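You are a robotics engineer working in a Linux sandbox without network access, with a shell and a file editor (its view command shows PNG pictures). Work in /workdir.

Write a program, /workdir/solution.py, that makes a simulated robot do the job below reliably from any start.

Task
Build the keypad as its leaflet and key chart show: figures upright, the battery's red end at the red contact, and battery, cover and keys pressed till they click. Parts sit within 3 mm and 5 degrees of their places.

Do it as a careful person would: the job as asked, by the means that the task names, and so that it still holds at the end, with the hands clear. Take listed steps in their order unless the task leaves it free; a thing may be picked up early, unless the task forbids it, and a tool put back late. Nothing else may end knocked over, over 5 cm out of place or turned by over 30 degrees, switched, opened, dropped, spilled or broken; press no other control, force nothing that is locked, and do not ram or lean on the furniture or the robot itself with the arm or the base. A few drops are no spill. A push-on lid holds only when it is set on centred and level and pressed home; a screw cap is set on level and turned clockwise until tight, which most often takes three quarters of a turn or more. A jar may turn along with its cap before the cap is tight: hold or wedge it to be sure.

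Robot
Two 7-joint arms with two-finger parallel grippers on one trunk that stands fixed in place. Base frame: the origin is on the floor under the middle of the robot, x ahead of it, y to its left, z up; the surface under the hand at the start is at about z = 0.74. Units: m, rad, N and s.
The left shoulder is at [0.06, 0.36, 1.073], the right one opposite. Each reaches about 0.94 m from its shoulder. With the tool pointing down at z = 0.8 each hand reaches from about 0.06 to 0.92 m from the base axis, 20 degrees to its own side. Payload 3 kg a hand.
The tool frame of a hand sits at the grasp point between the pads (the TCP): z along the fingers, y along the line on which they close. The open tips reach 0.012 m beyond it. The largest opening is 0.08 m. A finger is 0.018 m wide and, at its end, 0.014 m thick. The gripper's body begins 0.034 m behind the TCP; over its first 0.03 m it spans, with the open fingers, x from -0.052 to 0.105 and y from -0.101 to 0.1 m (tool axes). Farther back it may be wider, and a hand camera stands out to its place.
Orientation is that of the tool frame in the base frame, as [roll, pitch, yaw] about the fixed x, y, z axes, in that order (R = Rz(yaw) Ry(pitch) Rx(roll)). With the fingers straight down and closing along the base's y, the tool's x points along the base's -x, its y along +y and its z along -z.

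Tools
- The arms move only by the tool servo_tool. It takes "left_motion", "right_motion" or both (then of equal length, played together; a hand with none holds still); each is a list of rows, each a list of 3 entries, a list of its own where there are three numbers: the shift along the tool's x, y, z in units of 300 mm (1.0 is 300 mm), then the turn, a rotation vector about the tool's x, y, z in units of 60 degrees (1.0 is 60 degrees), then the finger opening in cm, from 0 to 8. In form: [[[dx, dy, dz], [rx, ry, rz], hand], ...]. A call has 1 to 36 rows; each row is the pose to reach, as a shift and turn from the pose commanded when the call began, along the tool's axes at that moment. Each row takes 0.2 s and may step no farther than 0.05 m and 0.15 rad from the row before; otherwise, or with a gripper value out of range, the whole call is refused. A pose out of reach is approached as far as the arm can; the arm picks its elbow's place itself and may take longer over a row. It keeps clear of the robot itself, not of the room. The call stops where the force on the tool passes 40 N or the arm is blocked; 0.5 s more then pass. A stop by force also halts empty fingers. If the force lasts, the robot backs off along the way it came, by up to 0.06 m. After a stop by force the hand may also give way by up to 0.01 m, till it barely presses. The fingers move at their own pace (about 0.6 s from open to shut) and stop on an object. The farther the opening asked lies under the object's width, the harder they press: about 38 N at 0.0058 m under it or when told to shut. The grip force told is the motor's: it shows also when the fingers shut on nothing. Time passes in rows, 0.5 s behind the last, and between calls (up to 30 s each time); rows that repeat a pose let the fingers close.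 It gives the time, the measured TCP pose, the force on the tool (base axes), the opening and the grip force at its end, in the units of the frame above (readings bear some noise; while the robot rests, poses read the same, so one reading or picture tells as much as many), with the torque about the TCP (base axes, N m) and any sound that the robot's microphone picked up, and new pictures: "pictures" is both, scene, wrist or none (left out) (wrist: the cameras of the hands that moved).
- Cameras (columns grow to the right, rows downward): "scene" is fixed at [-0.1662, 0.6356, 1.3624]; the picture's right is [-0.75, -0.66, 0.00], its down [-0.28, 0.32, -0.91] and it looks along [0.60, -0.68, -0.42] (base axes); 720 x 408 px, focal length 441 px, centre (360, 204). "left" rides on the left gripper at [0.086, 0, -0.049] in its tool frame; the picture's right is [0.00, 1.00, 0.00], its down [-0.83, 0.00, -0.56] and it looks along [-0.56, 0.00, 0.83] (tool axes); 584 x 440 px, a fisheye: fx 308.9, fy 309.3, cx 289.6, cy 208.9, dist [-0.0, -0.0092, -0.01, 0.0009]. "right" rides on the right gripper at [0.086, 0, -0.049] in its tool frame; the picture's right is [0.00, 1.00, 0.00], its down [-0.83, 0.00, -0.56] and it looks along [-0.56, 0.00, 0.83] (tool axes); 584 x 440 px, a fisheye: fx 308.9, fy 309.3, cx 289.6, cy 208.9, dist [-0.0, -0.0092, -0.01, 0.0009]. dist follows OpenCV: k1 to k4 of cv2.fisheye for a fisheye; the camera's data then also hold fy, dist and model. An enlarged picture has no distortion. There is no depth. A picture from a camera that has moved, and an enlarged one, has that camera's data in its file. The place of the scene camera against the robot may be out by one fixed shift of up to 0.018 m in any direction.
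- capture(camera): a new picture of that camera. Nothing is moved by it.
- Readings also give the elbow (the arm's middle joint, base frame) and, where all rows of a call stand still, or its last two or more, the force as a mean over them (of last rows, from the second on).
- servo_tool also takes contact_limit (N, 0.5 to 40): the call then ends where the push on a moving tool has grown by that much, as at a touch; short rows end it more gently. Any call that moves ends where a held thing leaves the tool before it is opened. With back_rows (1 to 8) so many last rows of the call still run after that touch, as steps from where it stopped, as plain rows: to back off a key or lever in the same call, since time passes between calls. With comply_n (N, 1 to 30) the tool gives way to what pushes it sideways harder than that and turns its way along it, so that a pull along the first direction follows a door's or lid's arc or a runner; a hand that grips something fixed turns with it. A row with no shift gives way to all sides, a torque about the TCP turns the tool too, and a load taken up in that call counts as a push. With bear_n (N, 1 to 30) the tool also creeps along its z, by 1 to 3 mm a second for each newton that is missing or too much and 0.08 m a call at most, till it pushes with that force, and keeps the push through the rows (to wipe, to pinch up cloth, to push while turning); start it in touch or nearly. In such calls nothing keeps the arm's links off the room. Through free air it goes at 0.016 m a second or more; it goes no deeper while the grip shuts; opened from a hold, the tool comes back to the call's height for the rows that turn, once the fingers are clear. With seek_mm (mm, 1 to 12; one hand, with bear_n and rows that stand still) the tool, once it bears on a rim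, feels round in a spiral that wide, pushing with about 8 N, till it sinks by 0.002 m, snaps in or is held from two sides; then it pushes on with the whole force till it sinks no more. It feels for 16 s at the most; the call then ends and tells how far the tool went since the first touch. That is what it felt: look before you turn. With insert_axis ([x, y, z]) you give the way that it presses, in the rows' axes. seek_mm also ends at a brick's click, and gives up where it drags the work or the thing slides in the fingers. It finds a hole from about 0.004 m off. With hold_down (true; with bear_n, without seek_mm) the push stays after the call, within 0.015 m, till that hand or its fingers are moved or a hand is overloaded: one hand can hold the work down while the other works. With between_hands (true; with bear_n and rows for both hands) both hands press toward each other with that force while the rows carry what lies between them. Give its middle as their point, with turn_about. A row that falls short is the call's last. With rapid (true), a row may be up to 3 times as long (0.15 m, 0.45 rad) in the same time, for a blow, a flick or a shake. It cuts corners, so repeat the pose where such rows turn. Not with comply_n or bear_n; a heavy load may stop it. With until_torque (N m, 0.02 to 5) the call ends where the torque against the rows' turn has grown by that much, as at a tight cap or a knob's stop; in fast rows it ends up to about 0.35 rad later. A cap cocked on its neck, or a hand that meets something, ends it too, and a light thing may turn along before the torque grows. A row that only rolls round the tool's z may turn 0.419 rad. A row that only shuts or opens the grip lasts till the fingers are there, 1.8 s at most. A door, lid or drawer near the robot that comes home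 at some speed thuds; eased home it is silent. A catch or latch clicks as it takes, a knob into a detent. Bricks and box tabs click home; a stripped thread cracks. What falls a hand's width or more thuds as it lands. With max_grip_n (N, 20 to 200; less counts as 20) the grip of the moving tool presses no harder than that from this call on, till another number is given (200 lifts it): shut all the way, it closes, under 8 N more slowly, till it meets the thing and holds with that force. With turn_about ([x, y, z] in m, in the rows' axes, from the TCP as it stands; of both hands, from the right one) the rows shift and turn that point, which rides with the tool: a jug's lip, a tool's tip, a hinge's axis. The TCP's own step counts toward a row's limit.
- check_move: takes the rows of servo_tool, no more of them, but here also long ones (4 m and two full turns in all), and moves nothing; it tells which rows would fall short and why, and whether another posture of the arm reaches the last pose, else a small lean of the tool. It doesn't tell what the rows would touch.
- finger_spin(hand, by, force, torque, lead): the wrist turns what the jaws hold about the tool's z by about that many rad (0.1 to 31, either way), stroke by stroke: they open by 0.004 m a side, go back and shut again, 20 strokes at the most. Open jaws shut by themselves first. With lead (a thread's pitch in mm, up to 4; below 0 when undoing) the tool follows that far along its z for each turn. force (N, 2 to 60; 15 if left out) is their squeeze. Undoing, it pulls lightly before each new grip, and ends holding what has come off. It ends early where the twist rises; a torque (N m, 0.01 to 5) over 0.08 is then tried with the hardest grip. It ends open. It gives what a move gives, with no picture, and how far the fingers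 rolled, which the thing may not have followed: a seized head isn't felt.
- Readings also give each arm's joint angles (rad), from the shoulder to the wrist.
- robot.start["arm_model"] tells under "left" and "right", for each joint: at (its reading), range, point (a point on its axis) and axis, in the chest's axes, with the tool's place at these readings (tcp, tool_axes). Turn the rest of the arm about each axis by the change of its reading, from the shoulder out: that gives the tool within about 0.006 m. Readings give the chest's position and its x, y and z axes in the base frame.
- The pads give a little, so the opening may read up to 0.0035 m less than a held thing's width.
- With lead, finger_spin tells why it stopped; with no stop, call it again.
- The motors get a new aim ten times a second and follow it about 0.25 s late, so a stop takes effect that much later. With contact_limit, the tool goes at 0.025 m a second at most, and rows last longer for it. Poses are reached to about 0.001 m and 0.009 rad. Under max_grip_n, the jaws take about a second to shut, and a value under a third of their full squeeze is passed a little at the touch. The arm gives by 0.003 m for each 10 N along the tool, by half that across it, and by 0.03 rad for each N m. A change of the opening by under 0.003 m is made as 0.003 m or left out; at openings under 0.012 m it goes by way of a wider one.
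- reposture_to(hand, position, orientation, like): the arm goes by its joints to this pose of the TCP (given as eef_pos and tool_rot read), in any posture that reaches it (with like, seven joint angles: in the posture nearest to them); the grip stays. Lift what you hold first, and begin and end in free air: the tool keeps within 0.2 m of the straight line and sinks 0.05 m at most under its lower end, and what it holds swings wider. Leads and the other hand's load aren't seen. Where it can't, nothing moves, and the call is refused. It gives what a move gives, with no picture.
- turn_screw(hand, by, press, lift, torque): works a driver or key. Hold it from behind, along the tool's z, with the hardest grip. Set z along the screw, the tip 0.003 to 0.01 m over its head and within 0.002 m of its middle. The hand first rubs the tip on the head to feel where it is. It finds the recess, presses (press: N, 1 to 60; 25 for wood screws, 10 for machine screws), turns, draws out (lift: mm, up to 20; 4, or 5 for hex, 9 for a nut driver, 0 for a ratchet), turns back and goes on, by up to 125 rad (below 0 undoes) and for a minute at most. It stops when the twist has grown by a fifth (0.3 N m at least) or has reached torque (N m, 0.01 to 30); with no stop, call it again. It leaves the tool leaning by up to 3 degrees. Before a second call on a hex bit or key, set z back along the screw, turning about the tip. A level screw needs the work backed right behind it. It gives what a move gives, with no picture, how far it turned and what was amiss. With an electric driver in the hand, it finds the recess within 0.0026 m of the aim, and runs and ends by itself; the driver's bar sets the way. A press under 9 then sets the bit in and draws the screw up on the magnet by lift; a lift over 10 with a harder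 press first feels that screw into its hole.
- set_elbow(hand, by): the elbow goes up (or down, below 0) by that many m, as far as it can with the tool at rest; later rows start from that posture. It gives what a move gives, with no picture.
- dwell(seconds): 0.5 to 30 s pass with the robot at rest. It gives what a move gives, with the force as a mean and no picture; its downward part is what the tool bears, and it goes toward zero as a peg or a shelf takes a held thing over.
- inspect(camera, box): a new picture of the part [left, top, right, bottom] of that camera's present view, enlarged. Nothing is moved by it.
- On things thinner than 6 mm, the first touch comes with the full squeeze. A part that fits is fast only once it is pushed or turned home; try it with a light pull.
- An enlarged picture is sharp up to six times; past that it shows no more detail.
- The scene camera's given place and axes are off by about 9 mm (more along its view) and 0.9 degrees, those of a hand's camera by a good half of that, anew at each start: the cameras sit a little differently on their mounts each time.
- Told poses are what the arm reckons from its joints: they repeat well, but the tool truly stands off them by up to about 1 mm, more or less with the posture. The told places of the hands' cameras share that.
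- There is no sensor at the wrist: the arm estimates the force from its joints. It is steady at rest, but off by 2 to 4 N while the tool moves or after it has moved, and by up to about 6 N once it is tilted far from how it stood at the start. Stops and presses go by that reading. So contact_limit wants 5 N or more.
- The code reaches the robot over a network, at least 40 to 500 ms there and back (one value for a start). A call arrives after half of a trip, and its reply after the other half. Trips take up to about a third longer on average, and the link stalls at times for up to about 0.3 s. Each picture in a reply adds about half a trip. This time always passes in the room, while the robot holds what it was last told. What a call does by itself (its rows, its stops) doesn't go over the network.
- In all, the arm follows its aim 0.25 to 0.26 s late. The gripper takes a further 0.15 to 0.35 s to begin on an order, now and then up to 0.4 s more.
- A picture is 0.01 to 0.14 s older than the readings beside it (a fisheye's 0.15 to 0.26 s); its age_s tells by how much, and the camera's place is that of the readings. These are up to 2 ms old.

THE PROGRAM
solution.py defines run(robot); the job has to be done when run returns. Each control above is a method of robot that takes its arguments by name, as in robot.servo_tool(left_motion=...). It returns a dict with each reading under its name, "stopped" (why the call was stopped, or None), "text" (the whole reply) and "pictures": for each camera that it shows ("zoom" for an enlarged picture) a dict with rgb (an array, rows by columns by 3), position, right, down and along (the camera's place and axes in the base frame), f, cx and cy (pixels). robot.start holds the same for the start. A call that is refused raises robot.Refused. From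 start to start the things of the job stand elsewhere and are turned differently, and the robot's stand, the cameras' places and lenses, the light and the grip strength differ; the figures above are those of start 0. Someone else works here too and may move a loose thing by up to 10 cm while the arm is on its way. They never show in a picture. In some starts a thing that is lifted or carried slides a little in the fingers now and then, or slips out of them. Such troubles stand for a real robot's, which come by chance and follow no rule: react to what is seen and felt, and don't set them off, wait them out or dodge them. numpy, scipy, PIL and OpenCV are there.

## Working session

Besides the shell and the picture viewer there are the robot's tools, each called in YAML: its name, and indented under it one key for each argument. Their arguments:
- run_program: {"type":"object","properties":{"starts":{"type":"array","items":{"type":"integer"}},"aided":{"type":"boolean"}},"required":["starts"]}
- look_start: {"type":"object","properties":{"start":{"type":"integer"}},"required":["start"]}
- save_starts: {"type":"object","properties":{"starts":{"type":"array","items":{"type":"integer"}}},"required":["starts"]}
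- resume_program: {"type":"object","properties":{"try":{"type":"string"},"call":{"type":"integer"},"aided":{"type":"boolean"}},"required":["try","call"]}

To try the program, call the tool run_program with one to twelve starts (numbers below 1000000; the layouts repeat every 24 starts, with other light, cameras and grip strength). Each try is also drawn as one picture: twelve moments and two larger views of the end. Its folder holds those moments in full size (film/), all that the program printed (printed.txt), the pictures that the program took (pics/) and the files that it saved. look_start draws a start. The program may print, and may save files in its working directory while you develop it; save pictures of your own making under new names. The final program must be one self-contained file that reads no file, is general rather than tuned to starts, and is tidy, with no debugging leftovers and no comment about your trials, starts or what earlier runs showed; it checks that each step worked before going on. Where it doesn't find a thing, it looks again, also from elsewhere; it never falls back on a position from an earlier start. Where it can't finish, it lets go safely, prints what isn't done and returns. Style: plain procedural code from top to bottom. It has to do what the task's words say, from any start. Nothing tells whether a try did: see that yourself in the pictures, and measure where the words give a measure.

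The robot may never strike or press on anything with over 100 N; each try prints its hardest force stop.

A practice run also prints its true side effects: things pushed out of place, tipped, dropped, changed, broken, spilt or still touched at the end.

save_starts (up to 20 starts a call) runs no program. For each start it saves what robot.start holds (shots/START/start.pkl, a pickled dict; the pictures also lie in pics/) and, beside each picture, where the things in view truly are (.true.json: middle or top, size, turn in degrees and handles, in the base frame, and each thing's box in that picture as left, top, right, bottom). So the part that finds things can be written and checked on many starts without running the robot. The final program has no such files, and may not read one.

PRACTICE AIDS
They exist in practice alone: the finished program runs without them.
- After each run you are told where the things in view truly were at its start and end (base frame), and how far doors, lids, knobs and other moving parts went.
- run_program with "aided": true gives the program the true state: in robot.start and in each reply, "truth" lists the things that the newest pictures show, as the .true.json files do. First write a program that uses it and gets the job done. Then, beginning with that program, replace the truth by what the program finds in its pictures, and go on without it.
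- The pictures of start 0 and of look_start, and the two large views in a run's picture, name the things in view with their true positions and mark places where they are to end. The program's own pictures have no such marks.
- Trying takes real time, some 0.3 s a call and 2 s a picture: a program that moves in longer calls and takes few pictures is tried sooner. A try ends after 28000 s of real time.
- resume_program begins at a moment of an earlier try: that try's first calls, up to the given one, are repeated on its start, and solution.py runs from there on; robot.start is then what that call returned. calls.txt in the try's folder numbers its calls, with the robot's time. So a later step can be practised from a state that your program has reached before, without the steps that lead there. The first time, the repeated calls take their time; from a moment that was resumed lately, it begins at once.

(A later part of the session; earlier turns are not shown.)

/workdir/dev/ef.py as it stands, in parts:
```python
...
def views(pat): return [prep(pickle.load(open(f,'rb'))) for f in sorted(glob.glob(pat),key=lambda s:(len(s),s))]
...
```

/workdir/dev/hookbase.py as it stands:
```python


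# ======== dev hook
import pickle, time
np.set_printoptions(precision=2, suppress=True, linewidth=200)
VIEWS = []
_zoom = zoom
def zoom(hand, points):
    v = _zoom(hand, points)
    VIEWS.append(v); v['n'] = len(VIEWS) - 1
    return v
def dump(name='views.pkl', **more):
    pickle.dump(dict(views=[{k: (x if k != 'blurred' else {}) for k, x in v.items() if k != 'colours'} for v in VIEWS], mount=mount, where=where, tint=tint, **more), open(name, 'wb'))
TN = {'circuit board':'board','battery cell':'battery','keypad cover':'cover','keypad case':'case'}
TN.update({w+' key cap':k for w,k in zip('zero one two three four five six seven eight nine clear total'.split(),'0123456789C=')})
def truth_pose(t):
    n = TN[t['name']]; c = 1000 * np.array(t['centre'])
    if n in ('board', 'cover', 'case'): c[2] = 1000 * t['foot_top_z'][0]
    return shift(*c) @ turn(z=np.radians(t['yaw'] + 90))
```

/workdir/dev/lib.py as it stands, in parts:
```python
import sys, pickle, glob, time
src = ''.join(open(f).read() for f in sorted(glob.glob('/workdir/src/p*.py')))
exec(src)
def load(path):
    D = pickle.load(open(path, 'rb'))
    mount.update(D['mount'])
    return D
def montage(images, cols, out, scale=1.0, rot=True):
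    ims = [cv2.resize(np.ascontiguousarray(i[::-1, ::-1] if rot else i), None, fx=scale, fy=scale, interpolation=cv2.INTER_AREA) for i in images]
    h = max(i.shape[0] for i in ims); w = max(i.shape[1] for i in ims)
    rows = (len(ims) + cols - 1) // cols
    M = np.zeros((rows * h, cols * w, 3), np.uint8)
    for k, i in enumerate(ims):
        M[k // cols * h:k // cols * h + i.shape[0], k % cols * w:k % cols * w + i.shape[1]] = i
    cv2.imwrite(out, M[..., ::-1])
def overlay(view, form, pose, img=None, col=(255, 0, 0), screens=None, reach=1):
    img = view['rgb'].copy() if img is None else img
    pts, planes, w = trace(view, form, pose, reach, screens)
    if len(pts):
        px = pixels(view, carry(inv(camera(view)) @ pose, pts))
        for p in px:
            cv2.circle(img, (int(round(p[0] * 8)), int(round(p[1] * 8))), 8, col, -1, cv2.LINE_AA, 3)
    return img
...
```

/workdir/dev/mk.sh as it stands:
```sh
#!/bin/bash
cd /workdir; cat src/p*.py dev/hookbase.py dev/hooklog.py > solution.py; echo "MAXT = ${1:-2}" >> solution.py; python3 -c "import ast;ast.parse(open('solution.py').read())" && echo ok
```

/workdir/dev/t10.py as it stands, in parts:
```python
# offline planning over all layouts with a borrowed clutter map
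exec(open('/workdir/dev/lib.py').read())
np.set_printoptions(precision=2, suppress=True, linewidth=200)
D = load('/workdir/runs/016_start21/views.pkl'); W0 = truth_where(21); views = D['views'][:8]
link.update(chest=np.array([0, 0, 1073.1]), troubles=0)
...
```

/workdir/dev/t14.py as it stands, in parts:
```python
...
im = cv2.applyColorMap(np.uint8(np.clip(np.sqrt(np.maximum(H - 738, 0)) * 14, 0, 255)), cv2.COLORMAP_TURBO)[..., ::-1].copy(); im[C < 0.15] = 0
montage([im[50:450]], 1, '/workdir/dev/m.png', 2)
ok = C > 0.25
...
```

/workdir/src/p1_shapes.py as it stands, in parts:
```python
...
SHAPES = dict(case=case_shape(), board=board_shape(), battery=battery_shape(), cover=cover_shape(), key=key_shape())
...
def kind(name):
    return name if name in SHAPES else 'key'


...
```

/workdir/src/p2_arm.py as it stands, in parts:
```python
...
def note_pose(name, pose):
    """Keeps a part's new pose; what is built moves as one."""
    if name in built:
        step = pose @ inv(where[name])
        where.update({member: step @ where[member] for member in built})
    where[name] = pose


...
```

run_program:
  starts: [0]
  aided: true

```text
start 0: the program ran to its end; ended at 47 s after 20 calls; force stops 0; side effects: none; picture: runs/020_start0/film.png
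truly, at the start (base frame, m): circuit board middle [0.816, 0.225, 0.77], turned -90.0 degrees; battery cell middle [0.665, 0.139, 0.756], turned 154.0 degrees; keypad cover middle [0.815, -0.115, 0.76], turned -90.0 degrees; seven key cap middle [0.849, 0.35, 0.756], turned 116.0 degrees; eight key cap middle [0.62, -0.178, 0.756], turned 171.0 degrees; nine key cap middle [0.6, -0.06, 0.756], turned 82.0 degrees; four key cap middle [0.597, 0.061, 0.756], turned 129.0 degrees; five key cap middle [0.688, 0.22, 0.756], turned 128.0 degrees; six key cap middle [0.743, -0.193, 0.756], turned 86.0 degrees; one key cap middle [0.861, 0.062, 0.756], turned -58.0 degrees; two key cap middle [0.757, 0.137, 0.756], turned -140.0 degrees; three key cap middle [0.699, -0.079, 0.756], turned 115.0 degrees; zero key cap middle [0.588, -0.231, 0.756], turned 11.0 degrees; clear key cap middle [0.837, 0.31, 0.756], turned 145.0 degrees; total key cap middle [0.596, 0.205, 0.756], turned -62.0 degrees; peg middle [0.62, -0.32, 0.746], turned 5.0 degrees
truly, at the end (base frame, m): circuit board middle [0.816, 0.225, 0.77], turned -90.0 degrees; battery cell middle [0.665, 0.139, 0.756], turned 154.0 degrees; keypad cover middle [0.815, -0.115, 0.76], turned -90.0 degrees; seven key cap middle [0.849, 0.35, 0.756], turned 116.0 degrees; eight key cap middle [0.62, -0.178, 0.756], turned 171.0 degrees; nine key cap middle [0.6, -0.06, 0.756], turned 82.0 degrees; four key cap middle [0.597, 0.061, 0.756], turned 129.0 degrees; five key cap middle [0.688, 0.22, 0.756], turned 128.0 degrees; six key cap middle [0.743, -0.193, 0.756], turned 86.0 degrees; one key cap middle [0.861, 0.062, 0.756], turned -58.0 degrees; two key cap middle [0.757, 0.137, 0.756], turned -140.0 degrees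; three key cap middle [0.699, -0.079, 0.756], turned 115.0 degrees; zero key cap middle [0.588, -0.231, 0.756], turned 11.0 degrees; clear key cap middle [0.837, 0.31, 0.756], turned 145.0 degrees; total key cap middle [0.596, 0.205, 0.756], turned -62.0 degrees; folded orange t-shirt middle [0.803, -0.376, 0.771], turned -89.0 degrees
Traceback (most recent call last):
  File "solution.py", line 1494, in run
    with contextlib.redirect_stdout(buf): _run(robot)
                                          ~~~~^^^^^^^
  File "solution.py", line 1404, in run
    if not persist(14, work_on, name, link['clicks']) and name not in KEYS:
           ~~~~~~~^^^^^^^^^^^^^^^^^^^^^^^^^^^^^^^^^^^
  File "solution.py", line 1389, in persist
    take_stock()
    ~~~~~~~~~~^^
  File "solution.py", line 1459, in g
    try: r = f(*a, **k)
             ~^^^^^^^^^
  File "solution.py", line 959, in take_stock
    note_pose(name, pose)
    ~~~~~~~~~^^^^^^^^^^^^
  File "solution.py", line 302, in note_pose
    step = pose @ inv(where[name])
                      ~~~~~^^^^^^
KeyError: 'case'


built ['case'] real 34 views 8
```

```bash
cd /workdir && sed -i 's/^    if name in built:\n        step/X/' src/p2_arm.py && python3 - <<'EOF'
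s = open('/workdir/src/p2_arm.py').read()
s = s.replace("    if name in built:\n        step", "    if name in built and name in where:\n        step")
open('/workdir/src/p2_arm.py','w').write(s)
EOF
cat > dev/ed.py <<'EOF'
def sub(path, old, new):
    path = '/workdir/src/' + {1:'p1_shapes',2:'p2_arm',3:'p3_eye',4:'p4_survey',5:'p5_plan',6:'p6_work'}[path] + '.py'
    s = open(path).read()
    assert s.count(old) == 1, (path, old, s.count(old))
    open(path, 'w').write(s.replace(old, new))
def block(path, start, end, new):
    path = '/workdir/src/' + {1:'p1_shapes',2:'p2_arm',3:'p3_eye',4:'p4_survey',5:'p5_plan',6:'p6_work'}[path] + '.py'
    s = open(path).read()
    a = s.index(start); b = s.index(end, a + 1) if end else len(s)
    open(path, 'w').write(s[:a] + new + s[b:])
EOF
python3 -m pyflakes solution.py 2>/dev/null | head; dev/mk.sh 2
```

```text
ok
```

run_program:
  starts: [0]
  aided: true

```text
start 0: the program ran to its end; ended at 1133 s after 652 calls; force stops 0; side effects: none; picture: runs/021_start0/film.png
truly, at the start (base frame, m): circuit board middle [0.816, 0.225, 0.77], turned -90.0 degrees; battery cell middle [0.665, 0.139, 0.756], turned 154.0 degrees; keypad cover middle [0.815, -0.115, 0.76], turned -90.0 degrees; seven key cap middle [0.849, 0.35, 0.756], turned 116.0 degrees; eight key cap middle [0.62, -0.178, 0.756], turned 171.0 degrees; nine key cap middle [0.6, -0.06, 0.756], turned 82.0 degrees; four key cap middle [0.597, 0.061, 0.756], turned 129.0 degrees; five key cap middle [0.688, 0.22, 0.756], turned 128.0 degrees; six key cap middle [0.743, -0.193, 0.756], turned 86.0 degrees; one key cap middle [0.861, 0.062, 0.756], turned -58.0 degrees; two key cap middle [0.757, 0.137, 0.756], turned -140.0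 degrees; three key cap middle [0.699, -0.079, 0.756], turned 115.0 degrees; zero key cap middle [0.588, -0.231, 0.756], turned 11.0 degrees; clear key cap middle [0.837, 0.31, 0.756], turned 145.0 degrees; total key cap middle [0.596, 0.205, 0.756], turned -62.0 degrees; peg middle [0.62, -0.32, 0.746], turned 5.0 degrees
truly, at the end (base frame, m): circuit board middle [0.742, 0.054, 0.771], turned -90.0 degrees; battery cell middle [0.753, 0.054, 0.771], turned -90.0 degrees; keypad cover middle [0.74, 0.055, 0.79], turned -90.0 degrees; seven key cap middle [0.765, 0.082, 0.798], turned -90.0 degrees; eight key cap middle [0.764, 0.055, 0.798], turned -90.0 degrees; nine key cap middle [0.764, 0.028, 0.798], turned -90.0 degrees; four key cap middle [0.734, 0.082, 0.798], turned -91.0 degrees; five key cap middle [0.733, 0.055, 0.799], turned -90.0 degrees; six key cap middle [0.733, 0.028, 0.798], turned -91.0 degrees; one key cap middle [0.703, 0.082, 0.798], turned -90.0 degrees; two key cap middle [0.702, 0.055, 0.798], turned -90.0 degrees; three key cap middle [0.702, 0.028, 0.798], turned -90.0 degrees; zero key cap middle [0.672, 0.082, 0.798], turned -90.0 degrees; clear key cap middle [0.671, 0.055, 0.798], turned -90.0 degrees; total key cap middle [0.671, 0.028, 0.798], turned -90.0 degrees; peg middle [0.62, 0.42, 0.746], turned -6.0 degrees
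[ 457    782s]  !! 3 has slid too far in the fingers sc [] v100
[ 586   1001s]  !! the fingers did not shut on = sc [] v128
The keypad is built.
built ['case', 'board', 'battery', 'cover', '7', '8', '9', '4', '5', '6', '1', '2', '3', '0', 'C', '='] real 1130 views 147
```

```bash
cd /workdir && cut -c1-230 runs/021_start0/log.txt | head -150
```

```text
[   1      2s] take_stock ()
[  20     47s]  calibrate (left, board)
[  32     79s]  calibrate (right, cover)
[  45    110s]  = locate_big (case) None <[739.6  55.1 750.1] [-0.  0. -0.]>sc [0.78, 0.75, 0.71, 0.78, 0.75, 0.78, 0.72, 0.75, 0.78, 0.71, 0.87, 0.71, 0.88] v18err [-0.4  0.1  1.1] [-0.   0.  -0.1] tilt 0
[  48    119s]  = locate_big (board) None <[815.8 224.8 758.1] [-0. -0. -0.]>sc [0.74] v19err [-0.2 -0.2 -0.9] [-0.2 -0.2 -0. ] tilt 0
[  51    127s]  = locate_big (cover) None <[ 814.6 -114.9  750. ] [ 0.  0. -0.]>sc [0.75] v20err [-0.4  0.1  1. ] [ 0.1  0.  -0.1] tilt 0
[  55    136s]  = examine_battery ([650.  146.  757.1]) <[665.2 139.2 755.8] [  -0.    1. -116.]> sc [0.6] v22 err [ 0.2  0.2 -0.2] [0.3 0.6 0.3] tilt 0
[  57    140s]  = examine_key ([600.  -60.  757.5]) (9, <[599.8 -60.3 757.1] [  0.  -1. 172.]>) sc [0.99, 0.99] v23 err [-0.2 -0.3  1.1] [ 0.6  0.1 -0.1] tilt 0
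[  59    142s]  = examine_key ([596.   62.  757.5]) (4, <[596.9  61.  757.2] [   1.   -0. -142.]>) sc [0.99, 0.99] v24 err [-0.1 -0.   1.2] [ 0.1 -0.5 -0.5] tilt 0
[  62    151s]  = examine_key ([756.  136.  757.5]) (2, <[756.6 136.8 756.4] [  0.  -0. -50.]>) sc [0.92, 0.92] v25 err [-0.4 -0.2  0.4] [-0.1 -0.3 -0.2] tilt 0
[  64    154s]  = examine_key ([698.  -78.  757.5]) (3, <[698.6 -78.8 756.1] [   0.    0. -155.]>) sc [0.98, 0.98] v26 err [-0.4  0.2  0.1] [ 0.3 -0.2 -0.1] tilt 0
[  66    157s]  = examine_key ([ 620.  -178.   757.5]) (8, <[ 619.5 -177.9  756.3] [  0.  -0. -99.]>) sc [0.99, 0.99] v27 err [-0.5  0.1  0.3] [-0.2 -0.2 -0.1] tilt 0
[  68    161s]  = examine_key ([860.   62.  757.5]) (1, <[860.3  62.  756.1] [-0. -0. 32.]>) sc [0.89, 0.89] v28 err [-0.7 -0.   0.1] [-0.1 -0.  -0.1] tilt 0
[  70    164s]  = examine_key ([688.  220.  757.5]) (5, <[687.6 220.1 756.4] [   1.   -0. -142.]>) sc [0.95, 0.95] v29 err [-0.4  0.1  0.4] [-0.  -0.4 -0.2] tilt 0
[  73    172s]  = examine_key ([ 742.  -192.   757.5]) (6, <[ 742.5 -193.1  757. ] [ -1.   0. 176.]>) sc [1.0, 1.0] v30 err [-0.5 -0.1  1. ] [-0.1 -0.4 -0.3] tilt 0
[  75    176s]  = examine_key ([594.  206.  757.5]) (=, <[595.8 205.4 756.8] [-0. -0. 27.]>) sc [0.95, 0.95] v31 err [-0.2  0.4  0.8] [-0.2 -0.5 -1.1] tilt 0
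[  77    180s]  = examine_key ([ 588.  -230.   757.5]) (0, <[ 587.5 -230.9  757. ] [ -0.  -0. 101.]>) sc [0.95, 0.95] v32 err [-0.5  0.1  1. ] [-0.1 -0.4 -0.3] tilt 0
[  80    188s]  = examine_key ([836.  308.  757.5]) (C, <[836.5 309.9 755.9] [   0.   -0. -126.]>) sc [0.94, 0.94] v33 err [-0.5 -0.1 -0.1] [-0.2 -0.2 -0.7] tilt 0
[  82    190s]  = examine_key ([850.  350.  757.5]) (7, <[848.5 349.9 756.1] [   1.    0. -155.]>) sc [0.98, 0.98] v34 err [-0.5 -0.1  0.1] [ 0.1 -0.5 -0.5] tilt 0
[  82    190s] pick (board, {hand: left, grip: <[55.6 -0.  24.5] [  0. 163.  -0.]>, width: 53.80, opening: 63.80, cost: 0.30})
[  84    194s]  = look_again (left, board) None <[815.9 225.2 758.3] [-0. -0. -0.]>sc [0.63, 0.64] v35err [-0.1  0.2 -0.7] [-0.  -0.1 -0.1] tilt 0
[  90    203s] place (left, 53.80)
[  93    211s]  = watch (right, left) 1.16 [ 0.22  0.9  54.93 -0.16  0.22 -0.16]sc [0.58, 0.58, 0.85] v36err [-0.   0.5 -0.1] [-0.1  0.3 -0.2] tilt 0
[ 101    221s]  = watch (right, left) 1.20 [-0.47  0.42  8.83  0.09  0.41  0.38]sc [0.66, 0.66, 0.85] v37err [0.1 0.7 0.2] [-0.1  0.6 -0.5] tilt 0
[ 105    224s]  = watch (right, left) 0.66 [-0.54 -0.11  9.21 -0.35 -0.04 -0.1 ]sc [0.67, 0.67, 0.86] v38err [0.1 0.2 0.6] [-0.5  0.2  0. ] tilt 0
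[ 108    229s]  = let_go (left, 58.80) None 
[ 111    236s] = look_at_seat (board, left) None [ 0.45 -0.43 -0.98 -0.04 -0.1  -0.02]sc [0.93, 0.7] v39err [ 0.1 -0.6 -0.6] [-0.1 -0.1 -0.2] tilt 0
[ 111    236s] pick (battery, {hand: left, grip: <[-0.  -6.4 11.5] [-118. -118.  -18.]>, width: 14.00, opening: 21.00, cost: 2.03})
[ 114    245s]  = look_again (left, battery) None <[665.3 138.8 755.9] [  -0.    0. -116.]>sc [0.86] v40err [ 0.3 -0.2 -0.1] [ 0.2  0.4 -0. ] tilt 0
[ 123    258s] place (left, 14.00)
[ 125    263s]  = watch (left, left) 1.48 [ 1.15 -0.66 52.55  0.97 -0.1  -0.35]sc [0.81, 0.77] v41err [-0.8  0.3  0.3] [ 0.8 -0.  -0.4] tilt 1
[ 133    272s]  = watch (left, left) 0.50 [-0.41  0.28 13.64 -1.17 -0.04 -0.01]sc [0.79, 0.69, 0.69] v42err [-0.2  0.6 -0.7] [-1.2 -0.   0.1] tilt 1
[ 134    275s]    * servo_tool None ['heard: snap'] {'left': ([752.9, 48.9, 781.1], 12.6)}
[ 137    279s]  = let_go (left, 19.00) None 
[ 138    279s] = look_at_seat (battery, left) None [ 0.43  0.46  1.38 -0.26 -0.18 -0.62]sc [0.69, 0.7, 0.82] v43err [-0.4  1.5 -0.1] [-0.4  0.  -0.6] tilt 1
[ 138    279s] set_aside (7)
[ 138    279s]  pick (7, {hand: left, grip: <[ 0.   0.  10.8] [127. 127.  -0.]>, width: 24.91, opening: 32.91, cost: 1.95})
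[ 141    291s]   = look_again (left, 7) None <[848.7 349.7 756.2] [   0.    1. -154.]>sc [0.91] v44err [-0.3 -0.3  0.2] [ 0.4 -0.1 -0.4] tilt 0
[ 150    304s]  put_down (left, <[604.    2.  769.2] [  -0. -180.    0.]>, 32.91)
[ 154    315s]   = let_go (left, 32.91) None 
[ 156    316s]   = examine_key ([603.9   1.3 757.4]) (7, <[605.5   1.  756.5] [-0. -0. 89.]>) sc [1.0, 1.0] v45 err [-0.5  0.   0.5] [-0.1 -0.3  0.3] tilt 0
[ 156    316s] set_aside (1)
[ 156    316s]  pick (1, {hand: left, grip: <[-1.9  0.  13.5] [-175.   -0.  -40.]>, width: 25.84, opening: 33.84, cost: 2.26})
[ 159    328s]   = look_again (left, 1) None <[861.3  62.2 756.3] [-0.  0. 32.]>sc [0.99] v46err [0.3 0.2 0.3] [-0.2  0.1 -0.3] tilt 0
[ 168    341s]  put_down (left, <[605.9 130.  771.9] [  -0. -154.    0.]>, 33.84)
[ 173    354s]   = let_go (left, 33.84) None 
[ 175    357s]   = examine_key ([604.3 130.4 757.4]) (1, <[609.4 130.8 756.7] [   0.   -0. -180.]>) sc [1.0, 1.0] v47 err [-0.6 -0.2  0.7] [-0.2 -0.3  0.2] tilt 0
[ 175    357s] pick (cover, {hand: right, grip: <[-7.6 -0.  25.6] [ -0. 172.   0.]>, width: 62.20, opening: 72.20, cost: 0.44})
[ 178    366s]  = look_again (right, cover) None <[ 814.7 -115.   750.1] [-0. -0. -0.]>sc [0.74] v48err [-0.3  0.   1.1] [-0.  -0.3 -0.1] tilt 0
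[ 183    374s] place (right, 62.20)
[ 186    381s]  = watch (left, right) 1.10 [-0.16  0.58 29.16 -0.49  1.09  0.29]sc [0.63, 0.63, 0.85] v49err [-1.2  1.1  1.6] [-0.1  1.1  0.2] tilt 1
[ 194    389s]  = watch (left, right) 0.76 [-0.45 -0.08 11.17  0.18  0.06  0.21]sc [0.62, 0.63, 0.89] v50err [-1.5  1.7  2.8] [0.5 0.  0.2] tilt 0
[ 195    392s]    * servo_tool stopped in row 5 (right hand): the force on the tool changed by as much as was asked; the commanded pose now lies on the row's line, as far along as the tool got [] {'right': ([733.0, 54.0, 810.6], 6
[ 197    392s]  = watch (left, right) 0.93 [-0.53  0.41  8.72 -0.02  0.49 -0.16]sc [0.6, 0.61, 0.89] v51err [-1.8  1.1  2.6] [ 0.3  0.4 -0.2] tilt 0
[ 200    397s]  = let_go (right, 67.20) None 
[ 203    402s] = look_at_seat (cover, right) None [ 0.32  0.2  -1.56 -0.7   0.62 -0.13]sc [0.45, 0.47, 0.72] v52err [-0.3 -0.2  1.4] [-0.1 -0.  -0.1] tilt 0
[ 203    402s] press (cover, (-7, 0, 20), 28)
[ 205    410s]    * servo_tool stopped in row 12 (right hand): the force on the tool changed by as much as was asked; the commanded pose now lies on the row's line, as far along as the tool got ['heard: snap'] {'right': ([733.6, 5
[ 208    413s]  = look_at_seat (cover, right) None [ 0.14  0.15 -2.3  -0.68  0.03 -0.18]sc [0.94, 0.7] v53err [-0.1 -0.3  1.1] [-0.1 -0.1 -0.2] tilt 0
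[ 208    413s] pick (7, {hand: left, grip: <[ 0.  -0.1 14.3] [-127. -127.   -0.]>, width: 18.00, opening: 28.00, cost: 0.20})
[ 211    424s]  = look_again (left, 7) None <[605.5   0.8 756.5] [-0. -0. 89.]>sc [0.99] v54err [-0.5 -0.2  0.5] [-0.1 -0.4  0.2] tilt 0
[ 220    436s] place (left, 18.00)
[ 222    440s]  = watch (left, left) 0.75 [-0.3  -0.68 25.92  0.92 -0.34 -0.06]sc [0.92, 0.73] v55err [-0.3  1.   0.3] [ 0.9 -0.2 -0.2] tilt 1
[ 230    448s]  = watch (left, left) 0.42 [ 0.2  -0.36 12.16  0.21 -0.08 -0.04]sc [0.88, 0.77] v56err [-0.7  0.5 -0.3] [ 0.1  0.  -0.1] tilt 1
[ 233    452s]  = let_go (left, 23.00) None 
[ 234    452s] = look_at_seat (7, left) None [-0.36  1.32  2.95  5.25  0.32 -0.08]sc [0.71, 0.62] v57err [-0.2  2.   1.5] [ 5.   0.4 -0.3] tilt 0
[ 234    452s] press (7, (0, 0, 7.40), 20)
[ 236    458s]    * servo_tool stopped in row 10 (left hand): the force on the tool changed by as much as was asked; the commanded pose now lies on the row's line, as far along as the tool got ['heard: snap'] {'left': ([764.3, 83.
[ 238    459s]  = look_at_seat (7, left) None [-0.06  0.14 -0.18 11.85 -0.79 -0.09]sc [0.81, 0.76] v58err [ 0.4  1.  -0.7] [11.8 -0.6 -0.3] tilt 0
[ 238    459s] pick (8, {hand: left, grip: <[-0.   0.1 14.3] [127. 127.  -0.]>, width: 18.00, opening: 25.00, cost: 0.61})
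[ 240    464s]  = look_again (left, 8) None <[ 620.4 -177.8  756.4] [ -0.   0. -99.]>sc [0.99] v59err [0.4 0.2 0.4] [-0.   0.2 -0.1] tilt 0
[ 246    474s] place (left, 18.00)
[ 248    478s]  = watch (left, left) 1.52 [ 1.24 -0.67 24.8   0.68 -0.49 -0.48]sc [0.87, 0.83] v60err [ 0.3  0.8 -0.4] [ 0.6 -0.5  0.4] tilt 0
[ 256    486s]  = watch (left, left) 0.20 [-0.08  0.1  13.46  0.32  0.03 -0.33]sc [0.8, 0.85] v61err [0.  0.6 0.2] [ 0.2  0.2 -0.4] tilt 1
[ 259    490s]  = let_go (left, 23.00) None 
[ 260    490s] = look_at_seat (8, left) None [-0.11 -1.08  0.49 -0.09 -0.49 -0.3 ]sc [0.85, 0.87] v62err [ 0.  -0.4 -0.8] [-0.2 -0.5 -0.4] tilt 0
[ 260    490s] press (8, (0, 0, 7.40), 20)
[ 262    496s]    * servo_tool stopped in row 10 (left hand): the force on the tool changed by as much as was asked; the commanded pose now lies on the row's line, as far along as the tool got ['heard: snap'] {'left': ([764.5, 54.
[ 264    497s]  = look_at_seat (8, left) None [ 0.03 -1.41 -0.09 -5.25 -0.26 -0.3 ]sc [0.83, 0.77] v63err [ 0.1 -0.7 -0.6] [-5.4 -0.2 -0.5] tilt 0
[ 264    497s] pick (9, {hand: left, grip: <[ 0.1  0.  15.3] [  -0. -180.    0.]>, width: 20.00, opening: 27.00, cost: 0.77})
[ 266    502s]  = look_again (left, 9) None <[600.5 -60.  756.5] [  0.  -0. 172.]>sc [0.99] v64err [0.5 0.  0.5] [ 0.3  0.1 -0.2] tilt 0
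[ 275    515s] place (left, 20.00)
[ 278    522s]  = watch (left, left) 1.06 [-0.33  0.86 26.5   0.66  1.21 -0.66]sc [0.93, 0.77] v65err [-0.6 -0.  -0.2] [0.6 1.2 0.2] tilt 1
[ 283    527s]  = watch (left, left) 0.20 [ 0.01 -0.18 13.01  0.18  0.3   0.09]sc [0.85, 0.81] v66err [-1.4 -0.2  0.5] [ 0.2  0.2 -0.1] tilt 1
[ 286    531s]  = let_go (left, 25.00) None 
[ 287    531s] = look_at_seat (9, left) None [-1.08 -0.07  2.09 -0.04 -1.07  0.19]sc [0.78, 0.95] v67err [-1.3 -0.1  0. ] [-0.  -1.2 -0. ] tilt 0
[ 287    531s] press (9, (0, 0, 7.40), 20)
[ 289    536s]    * servo_tool stopped in row 10 (left hand): the force on the tool changed by as much as was asked; the commanded pose now lies on the row's line, as far along as the tool got ['heard: snap'] {'left': ([763.7, 28.
[ 291    537s]  = look_at_seat (9, left) None [-0.68 -0.03  0.67 -0.31  7.51  0.49]sc [0.79, 0.87] v68err [-1.  -0.  -0.3] [-0.3  7.5  0.3] tilt 0
[ 291    537s] pick (4, {hand: left, grip: <[-0.1  0.  14.3] [  0. 180.   0.]>, width: 20.00, opening: 30.00, cost: 0.01})
[ 294    544s]  = look_again (left, 4) None <[597.2  61.4 756.6] [   0.   -0. -142.]>sc [0.92] v69err [0.2 0.4 0.6] [-0.1 -0.2 -0.7] tilt 0
[ 303    557s] place (left, 20.00)
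[ 306    563s]  = watch (left, left) 0.30 [ 0.22  0.06 25.95 -0.56  1.32  0.33]sc [0.95, 0.81] v70err [-1.  -0.   0.6] [-0.3  1.2 -0.8] tilt 0
[ 311    568s]  = watch (left, left) 0.40 [ 0.36 -0.13 12.98 -0.21  0.84  0.05]sc [0.93, 0.81] v71err [-0.9  0.7  0.4] [ 0.   0.8 -0.1] tilt 1
[ 314    572s]  = let_go (left, 25.00) None 
[ 315    572s] = look_at_seat (4, left) None [-0.5  -0.21  1.55 -0.27 -1.13 -0.9 ]sc [0.75, 0.94] v72err [-0.8 -0.2  0.5] [ 0.  -1.1 -0.1] tilt 0
[ 315    572s] press (4, (0, 0, 7.40), 20)
[ 317    577s]    * servo_tool stopped in row 9 (left hand): the force on the tool changed by as much as was asked; the commanded pose now lies on the row's line, as far along as the tool got ['heard: snap'] {'left': ([732.3, 81.7
[ 319    578s]  = look_at_seat (4, left) None [-0.38 -0.09  0.16 -0.29  1.5  -0.7 ]sc [0.79, 0.97] v73err [-0.7 -0.3 -0.3] [-0.   1.5  0.1] tilt 0
[ 319    578s] pick (5, {hand: left, grip: <[-0.1 -0.  14.3] [ -0. 180.   0.]>, width: 20.00, opening: 27.00, cost: 0.61})
[ 322    586s]  = look_again (left, 5) None <[688.2 220.2 756.3] [   0.   -0. -142.]>sc [0.95] v74err [0.2 0.2 0.3] [-0.1 -0.3  0.1] tilt 0
[ 329    596s] place (left, 20.00)
[ 332    602s]  = watch (left, left) 1.09 [-0.67  0.85 26.51 -0.02 -2.17  0.04]sc [0.76, 0.82] v75err [-0.9 -0.4  0.8] [ 0.  -2.  -0.1] tilt 0
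[ 338    608s]  = watch (left, left) 1.27 [-0.92 -0.79 12.55 -0.23  3.96 -0.2 ]sc [0.95, 0.77] v76err [-0.8  0.1 -0. ] [-0.2  3.9 -0.3] tilt 2
[ 340    609s]  = watch (left, left) 0.32 [ 0.28 -0.09 13.21 -0.23 -0.26  0.12]sc [0.87, 0.78] v77err [-0.7  0.1  0.5] [-0.3 -0.3 -0.1] tilt 2
[ 343    614s]  = let_go (left, 25.00) None 
[ 344    614s] = look_at_seat (5, left) None [-1.03 -0.09  1.99 -0.35 -1.22  0.  ]sc [0.77, 0.97] v78err [-1.1  0.3 -0.1] [-0.2 -1.1 -0.1] tilt 0
[ 344    614s] press (5, (0, 0, 7.40), 20)
[ 346    618s]    * servo_tool stopped in row 9 (left hand): the force on the tool changed by as much as was asked; the commanded pose now lies on the row's line, as far along as the tool got ['heard: snap'] {'left': ([731.9, 53.7
[ 348    619s]  = look_at_seat (5, left) None [-0.79 -0.12  1.72 -0.01  1.58 -0.02]sc [0.82, 0.98] v79err [-1.2  0.1 -0.7] [ 0.1  1.8 -0.2] tilt 0
[ 348    619s] pick (6, {hand: right, grip: <[-0.  -0.6 15.5] [-123.  123.    9.]>, width: 18.00, opening: 28.00, cost: 1.13})
[ 351    629s]  = look_again (right, 6) None <[ 743.2 -192.5  757.2] [ -0.  -1. 176.]>sc [0.99] v80err [0.2 0.5 1.2] [ 0.7 -0.2 -0.1] tilt 0
[ 357    638s] place (right, 18.00)
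[ 360    646s]  = watch (right, right) 1.01 [-0.89 -0.05 24.46 -0.28  0.36  0.63]sc [0.93, 0.69, 0.7] v81err [ 0.3 -1.6  0.7] [-0.   0.4  0.5] tilt 1
[ 368    653s]  = watch (right, right) 0.69 [-0.67 -0.03 13.08 -0.24  0.08 -0.08]sc [0.94, 0.73] v82err [-0.7 -1.6  1.3] [ 0.   0.1 -0.2] tilt 1
[ 372    657s]  = watch (right, right) 0.56 [-0.    0.53 12.93  0.5  -0.02 -0.16]sc [0.95, 0.68, 0.69] v83err [ 0.1 -1.3  1.1] [ 0.8  0.  -0.4] tilt 2
[ 375    661s]  = let_go (right, 23.00) None 
[ 376    661s] = look_at_seat (6, right) None [-0.11 -0.68  1.78  0.69 -0.03 -0.81]sc [0.68, 0.68, 0.96] v84err [ 0.1 -1.6  0.4] [0.9 0.  0. ] tilt 0
[ 376    661s] press (6, (0, 0, 7.40), 20)
[ 378    666s]    * servo_tool stopped in row 8 (right hand): the force on the tool changed by as much as was asked; the commanded pose now lies on the row's line, as far along as the tool got ['heard: snap'] {'right': ([733.6, 26
[ 380    667s]  = look_at_seat (6, right) None [-0.04 -0.86  1.    1.37  0.1  -0.62]sc [0.74, 0.94] v85err [ 0.1 -1.6  1.1] [ 1.6 -0.   0.2] tilt 0
[ 380    667s] pick (1, {hand: right, grip: <[-0.1 -0.  14.3] [  0. 180.  -0.]>, width: 20.00, opening: 30.00, cost: 0.01})
[ 382    672s]  = look_again (right, 1) None <[609.6 130.9 756.7] [  -0.   -0. -179.]>sc [0.88] v86err [-0.4 -0.1  0.7] [-0.2  0.1  0.5] tilt 0
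[ 386    680s] place (right, 20.00)
[ 389    687s]  = watch (right, right) 1.01 [-0.55 -0.83 25.29  0.4   1.47  0.04]sc [0.83, 0.67, 0.67] v87err [-0.8  0.2  0.8] [ 0.7  1.3 -0.5] tilt 1
[ 396    694s]  = watch (right, right) 0.61 [-0.52 -0.05 13.19  0.23  0.04 -0.44]sc [0.86, 0.68, 0.69] v88err [-1.1  0.2  0.8] [ 0.4  0.1 -0.6] tilt 1
[ 400    698s]  = watch (right, right) 0.85 [-0.74 -0.3  13.24  0.42  0.16  0.24]sc [0.84, 0.67, 0.68] v89err [-1.1 -0.2  0.8] [0.6 0.2 0.1] tilt 1
[ 404    701s]  = watch (right, right) 1.22 [ 0.84 -0.8  12.49  0.04 -0.12  0.23]sc [0.69, 0.79, 0.67, 0.67] v90err [-0.4  0.2  1.1] [ 0.2 -0.1  0.1] tilt 2
[ 408    705s]  = watch (right, right) 0.34 [ 0.17 -0.29 14.36 -0.24 -2.52 -0.01]sc [0.7, 0.66, 0.67] v91err [-1.1 -0.2  1.8] [-0.1 -2.6 -0.2] tilt 1
[ 411    709s]  = let_go (right, 25.00) None 
[ 412    709s] = look_at_seat (1, right) None [-0.89 -0.17  1.93 -0.12  1.59  0.78]sc [0.64, 0.64, 0.94] v92err [-1.2 -0.1  1.2] [ 0.   1.4 -0.3] tilt 0
[ 412    709s] press (1, (0, 0, 7.40), 20)
[ 414    715s]    * servo_tool stopped in row 9 (right hand): the force on the tool changed by as much as was asked; the commanded pose now lies on the row's line, as far along as the tool got ['heard: snap'] {'right': ([701.3, 82
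[ 416    716s]  = look_at_seat (1, right) None [-0.65 -0.08  0.27 -0.38  1.77  0.06]sc [0.62, 0.62, 0.95] v93err [-1.1 -0.   0.7] [-0.1  1.7 -0.1] tilt 0
[ 416    716s] pick (2, {hand: left, grip: <[-1.8  0.  16.9] [ -0. 155.   0.]>, width: 20.00, opening: 27.00, cost: 2.40})
[ 419    726s]  = look_again (left, 2) None <[756.5 137.4 756.3] [ -0.  -0. -50.]>sc [0.99] v94err [-0.5  0.4  0.3] [-0.3 -0.2 -0.3] tilt 0
[ 427    737s] place (left, 20.00)
[ 429    740s]  = watch (left, left) 0.93 [-0.49 -0.77 26.15  0.41  0.27 -0.08]sc [0.83, 0.69, 0.69] v95err [-0.8  0.1 -0.6] [ 0.5  0.2 -0.3] tilt 1
[ 437    748s]  = watch (left, left) 0.57 [ 0.36  0.39 13.08 -0.04 -3.8  -0.09]sc [0.9, 0.67, 0.68] v96err [-1.   0.6  0.4] [ 0.1 -3.8 -0.2] tilt 0
[ 440    752s]  = let_go (left, 25.00) None 
[ 441    752s] = look_at_seat (2, left) None [-1.07 -0.08  1.57 -0.02 -0.93  0.18]sc [0.65, 0.65, 0.94] v97err [-1.2  0.2 -0.2] [ 0.1 -0.9 -0. ] tilt 0
[ 441    752s] press (2, (0, 0, 7.40), 20)
[ 443    758s]    * servo_tool stopped in row 9 (left hand): the force on the tool changed by as much as was asked; the commanded pose now lies on the row's line, as far along as the tool got ['heard: snap'] {'left': ([701.5, 54.6
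[ 445    759s]  = look_at_seat (2, left) None [-0.4   0.02  0.54 -0.22  2.15  0.3 ]sc [0.76, 0.92] v98err [-0.9  0.2 -0.2] [-0.   1.9  0.2] tilt 0
[ 445    759s] pick (3, {hand: left, grip: <[-0.1  0.  14.3] [  0. 180.  -0.]>, width: 20.00, opening: 27.00, cost: 0.60})
[ 448    766s]  = look_again (left, 3) None <[699.2 -78.6 756.2] [   0.    0. -155.]>sc [0.96] v99err [0.2 0.4 0.2] [ 0.  -0.  -0.1] tilt 0
[ 454    776s] place (left, 20.00)
[ 457    782s]  = watch (left, left) 2.51 [-2.45 -0.3  27.8   0.4  -0.14  0.19]sc [0.68, 0.73, 0.7] v100err [-2.7 -0.2  2.2] [ 0.3 -0.4 -1.1] tilt 1
[ 457    782s]  !! 3 has slid too far in the fingers sc [] v100
Looking again: 3 has slid too far in the fingers.
```

View /workdir/runs/021_start0/film.png

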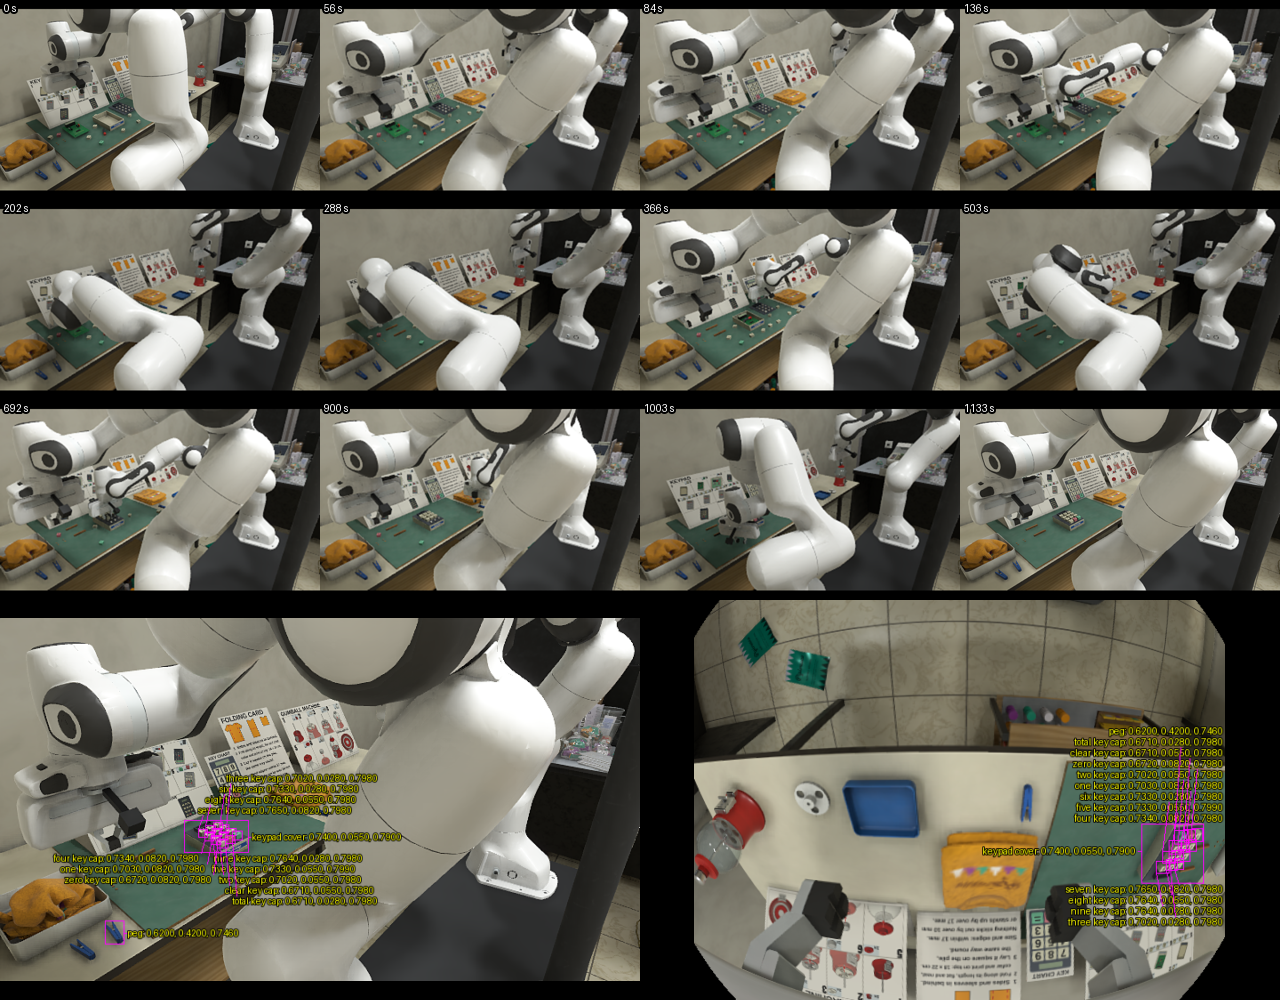

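```bash
cd /workdir && cut -c1-200 runs/021_start0/log.txt | sed -n '151,300p' | grep -v "let_go\|press (" | cut -c1-170 | awk 'NR<14 || (NR>26 && NR<48)'; cat > dev/sv.py <<'EOF'
# show views with their fits: sv.py run v v v ...
exec(open('/workdir/dev/lib.py').read())
run = glob.glob(f'/workdir/runs/{sys.argv[1]}*')[0]
D = load(run + '/views.pkl'); ims = []
for n in map(int, sys.argv[2:]):
    v = D['views'][n]; img = v['rgb'].copy()
    for k, (names, pose, sc) in enumerate(v.get('fits', [])):
        overlay(v, SHAPES[kind(names[0])], pose, img, [(255,0,0),(0,0,255),(255,255,0),(255,0,255)][k % 4])
    img = np.ascontiguousarray(img[::-1, ::-1]); cv2.putText(img, str(n), (5, 20), 0, 0.6, (255,255,0), 2); ims.append(img)
montage(ims, min(3, len(ims)), '/workdir/dev/m.png', 1, rot=False)
EOF
python3 dev/sv.py 021 100 90 76 58 52 50
```

```text
[ 458    784s] put_down (left, <[606.1 -30.1 769.8] [  0. 180.   0.]>, 27.30)
[ 464    794s]  = examine_key ([603.6 -29.5 757.4]) (3, <[605.6 -29.1 756.4] [-0. -0. -1.]>) sc [0.99, 1.0] v101 err [-0.4 -0.1  0.4] [-0.1 -0.2  0.1] tilt 0
[ 464    794s] take_stock ()
[ 483    840s]  = locate_big (cover) None <[740.   55.  780.4] [ 0. -0. -0.]>sc [0.61] v110err [0.  0.  1.4] [ 0.1 -0.1 -0.2] tilt 0
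[ 483    840s] pick (3, {hand: left, grip: <[ 0.1  0.  14.3] [180.   0.  -0.]>, width: 20.00, opening: 30.00, cost: -0.16})
[ 487    855s]  = look_again (left, 3) None <[606.4 -29.1 756.4] [ 0.  0. -1.]>sc [0.97] v111err [ 0.4 -0.1  0.4] [0.1 0.2 0.1] tilt 0
[ 496    868s] place (left, 20.00)
[ 498    870s]  = watch (left, left) 0.91 [-0.91 -0.04 27.53 -0.32 -0.14 -0.  ]sc [0.79, 0.72] v112err [ 0.6 -0.1 -0.1] [-0.3 -0.2 -1.2] tilt 1
[ 504    876s]  = watch (left, left) 0.23 [ 0.15  0.05 12.72  0.27 -1.23 -0.34]sc [0.77, 0.7] v113err [ 0.8  0.  -0.6] [ 0.1 -1.1 -1.6] tilt 0
[ 508    880s] = look_at_seat (3, left) None [-0.76  0.38  0.57  0.47 -0.76 -0.31]sc [0.71, 0.77] v114err [-0.2  0.4 -0.9] [ 0.4 -0.7 -0.5] tilt 0
[ 510    886s]    * servo_tool stopped in row 10 (left hand): the force on the tool changed by as much as was asked; the commanded pose now lies on the row's line, as far
[ 512    887s]  = look_at_seat (3, left) None [ 0.64 -0.05 -1.34 -1.47 -7.05  0.69]sc [0.71, 0.77] v115err [ 1.1  0.  -1.9] [-1.5 -6.9  0.6] tilt 0
[ 512    887s] pick (0, {hand: right, grip: <[-0.  -0.  14.3] [  0. 180.  -0.]>, width: 20.00, opening: 30.00, cost: 0.21})
[ 568    974s]  = watch (left, left) 0.32 [-0.2  -0.11 12.81 -0.27  0.42 -0.39]sc [0.92, 0.57, 0.57] v125err [-1.5  0.   0.4] [ 0.   0.4 -0.5] tilt 1
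[ 572    979s] = look_at_seat (C, left) None [-0.58 -0.29  2.18 -0.28  1.46  0.25]sc [0.58, 0.59, 0.94] v126err [-1.8 -0.1  0.7] [-0.3  1.3  0.1] tilt 0
[ 574    984s]    * servo_tool stopped in row 9 (left hand): the force on the tool changed by as much as was asked; the commanded pose now lies on the row's line, as far 
[ 576    985s]  = look_at_seat (C, left) None [-0.44  0.02  0.7  -0.47  2.06  0.16]sc [0.69, 0.7, 0.97] v127err [-0.6 -0.  -0.2] [-0.2  1.6  0.1] tilt 0
[ 576    985s] pick (=, {hand: left, grip: <[-0.  -0.1 14.3] [-127. -127.   -0.]>, width: 18.00, opening: 28.00, cost: 0.01})
[ 578    990s]  = look_again (left, =) None <[595.8 205.3 756.4] [-0. -0. 28.]>sc [0.96] v128err [-0.2  0.3  0.4] [-0.3 -0.5 -0.4] tilt 0
[ 586   1001s]  !! the fingers did not shut on = sc [] v128
Looking again: the fingers did not shut on =.
[ 588   1004s] take_stock ()
[ 609   1056s]  = locate_big (cover) None <[739.8  55.  780.2] [ 0.  0. -0.]>sc [0.61] v137err [-0.2 -0.   1.2] [ 0.1  0.1 -0.2] tilt 0
[ 615   1072s]  = examine_key ([624.  158.  759.9]) (=, <[625.3 156.8 756.5] [ 0. -0. 10.]>) sc [0.87, 0.9, 0.9, 0.79] v140 err [-0.7 -0.2  0.5] [ 0.4 -0.2  0.3] tilt 0
[ 615   1072s] pick (=, {hand: left, grip: <[ 0.   0.1 14.3] [127. 127.  -0.]>, width: 18.00, opening: 28.00, cost: -0.09})
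[ 619   1088s]  = look_again (left, =) None <[625.3 157.5 756.2] [ 0. -0. 10.]>sc [0.97] v141err [-0.7  0.5  0.2] [ 0.1 -0.   0.3] tilt 0
[ 628   1102s] place (left, 18.00)
[ 630   1104s]  = watch (left, left) 0.87 [-0.27 -0.71 28.09  0.84  0.93  0.48]sc [0.92, 0.71] v142err [-0.  -0.3 -0.4] [1.1 1.1 0.2] tilt 2
[ 637   1111s]  = watch (left, left) 0.74 [ 0.08 -0.74 12.51  1.04 -0.01 -0.02]sc [0.8, 0.71] v143err [ 0.2 -0.2 -0.8] [1.  0.3 0.7] tilt 1
[ 641   1114s]  = watch (left, left) 0.12 [-0.01  0.06 12.8   1.04  0.47 -0.29]sc [0.78, 0.7] v144err [ 0.2 -0.5 -1.6] [1.  0.7 0.4] tilt 2
[ 645   1118s] = look_at_seat (=, left) None [ 0.25 -2.   -0.39 -0.28 -1.4  -0.04]sc [0.7, 0.89] v145err [ 0.3 -1.5 -2. ] [-0.3 -1.2 -0.2] tilt 0
[ 647   1124s]    * servo_tool stopped in row 9 (left hand): the force on the tool changed by as much as was asked; the commanded pose now lies on the row's line, as far 
[ 649   1125s]  = look_at_seat (=, left) None [ 0.17 -1.81 -1.86 -2.07 -0.49 -1.09]sc [0.72, 0.88] v146err [ 0.4 -1.1 -2.2] [-2.1 -0.2 -1.4] tilt 0
The keypad is built.
```

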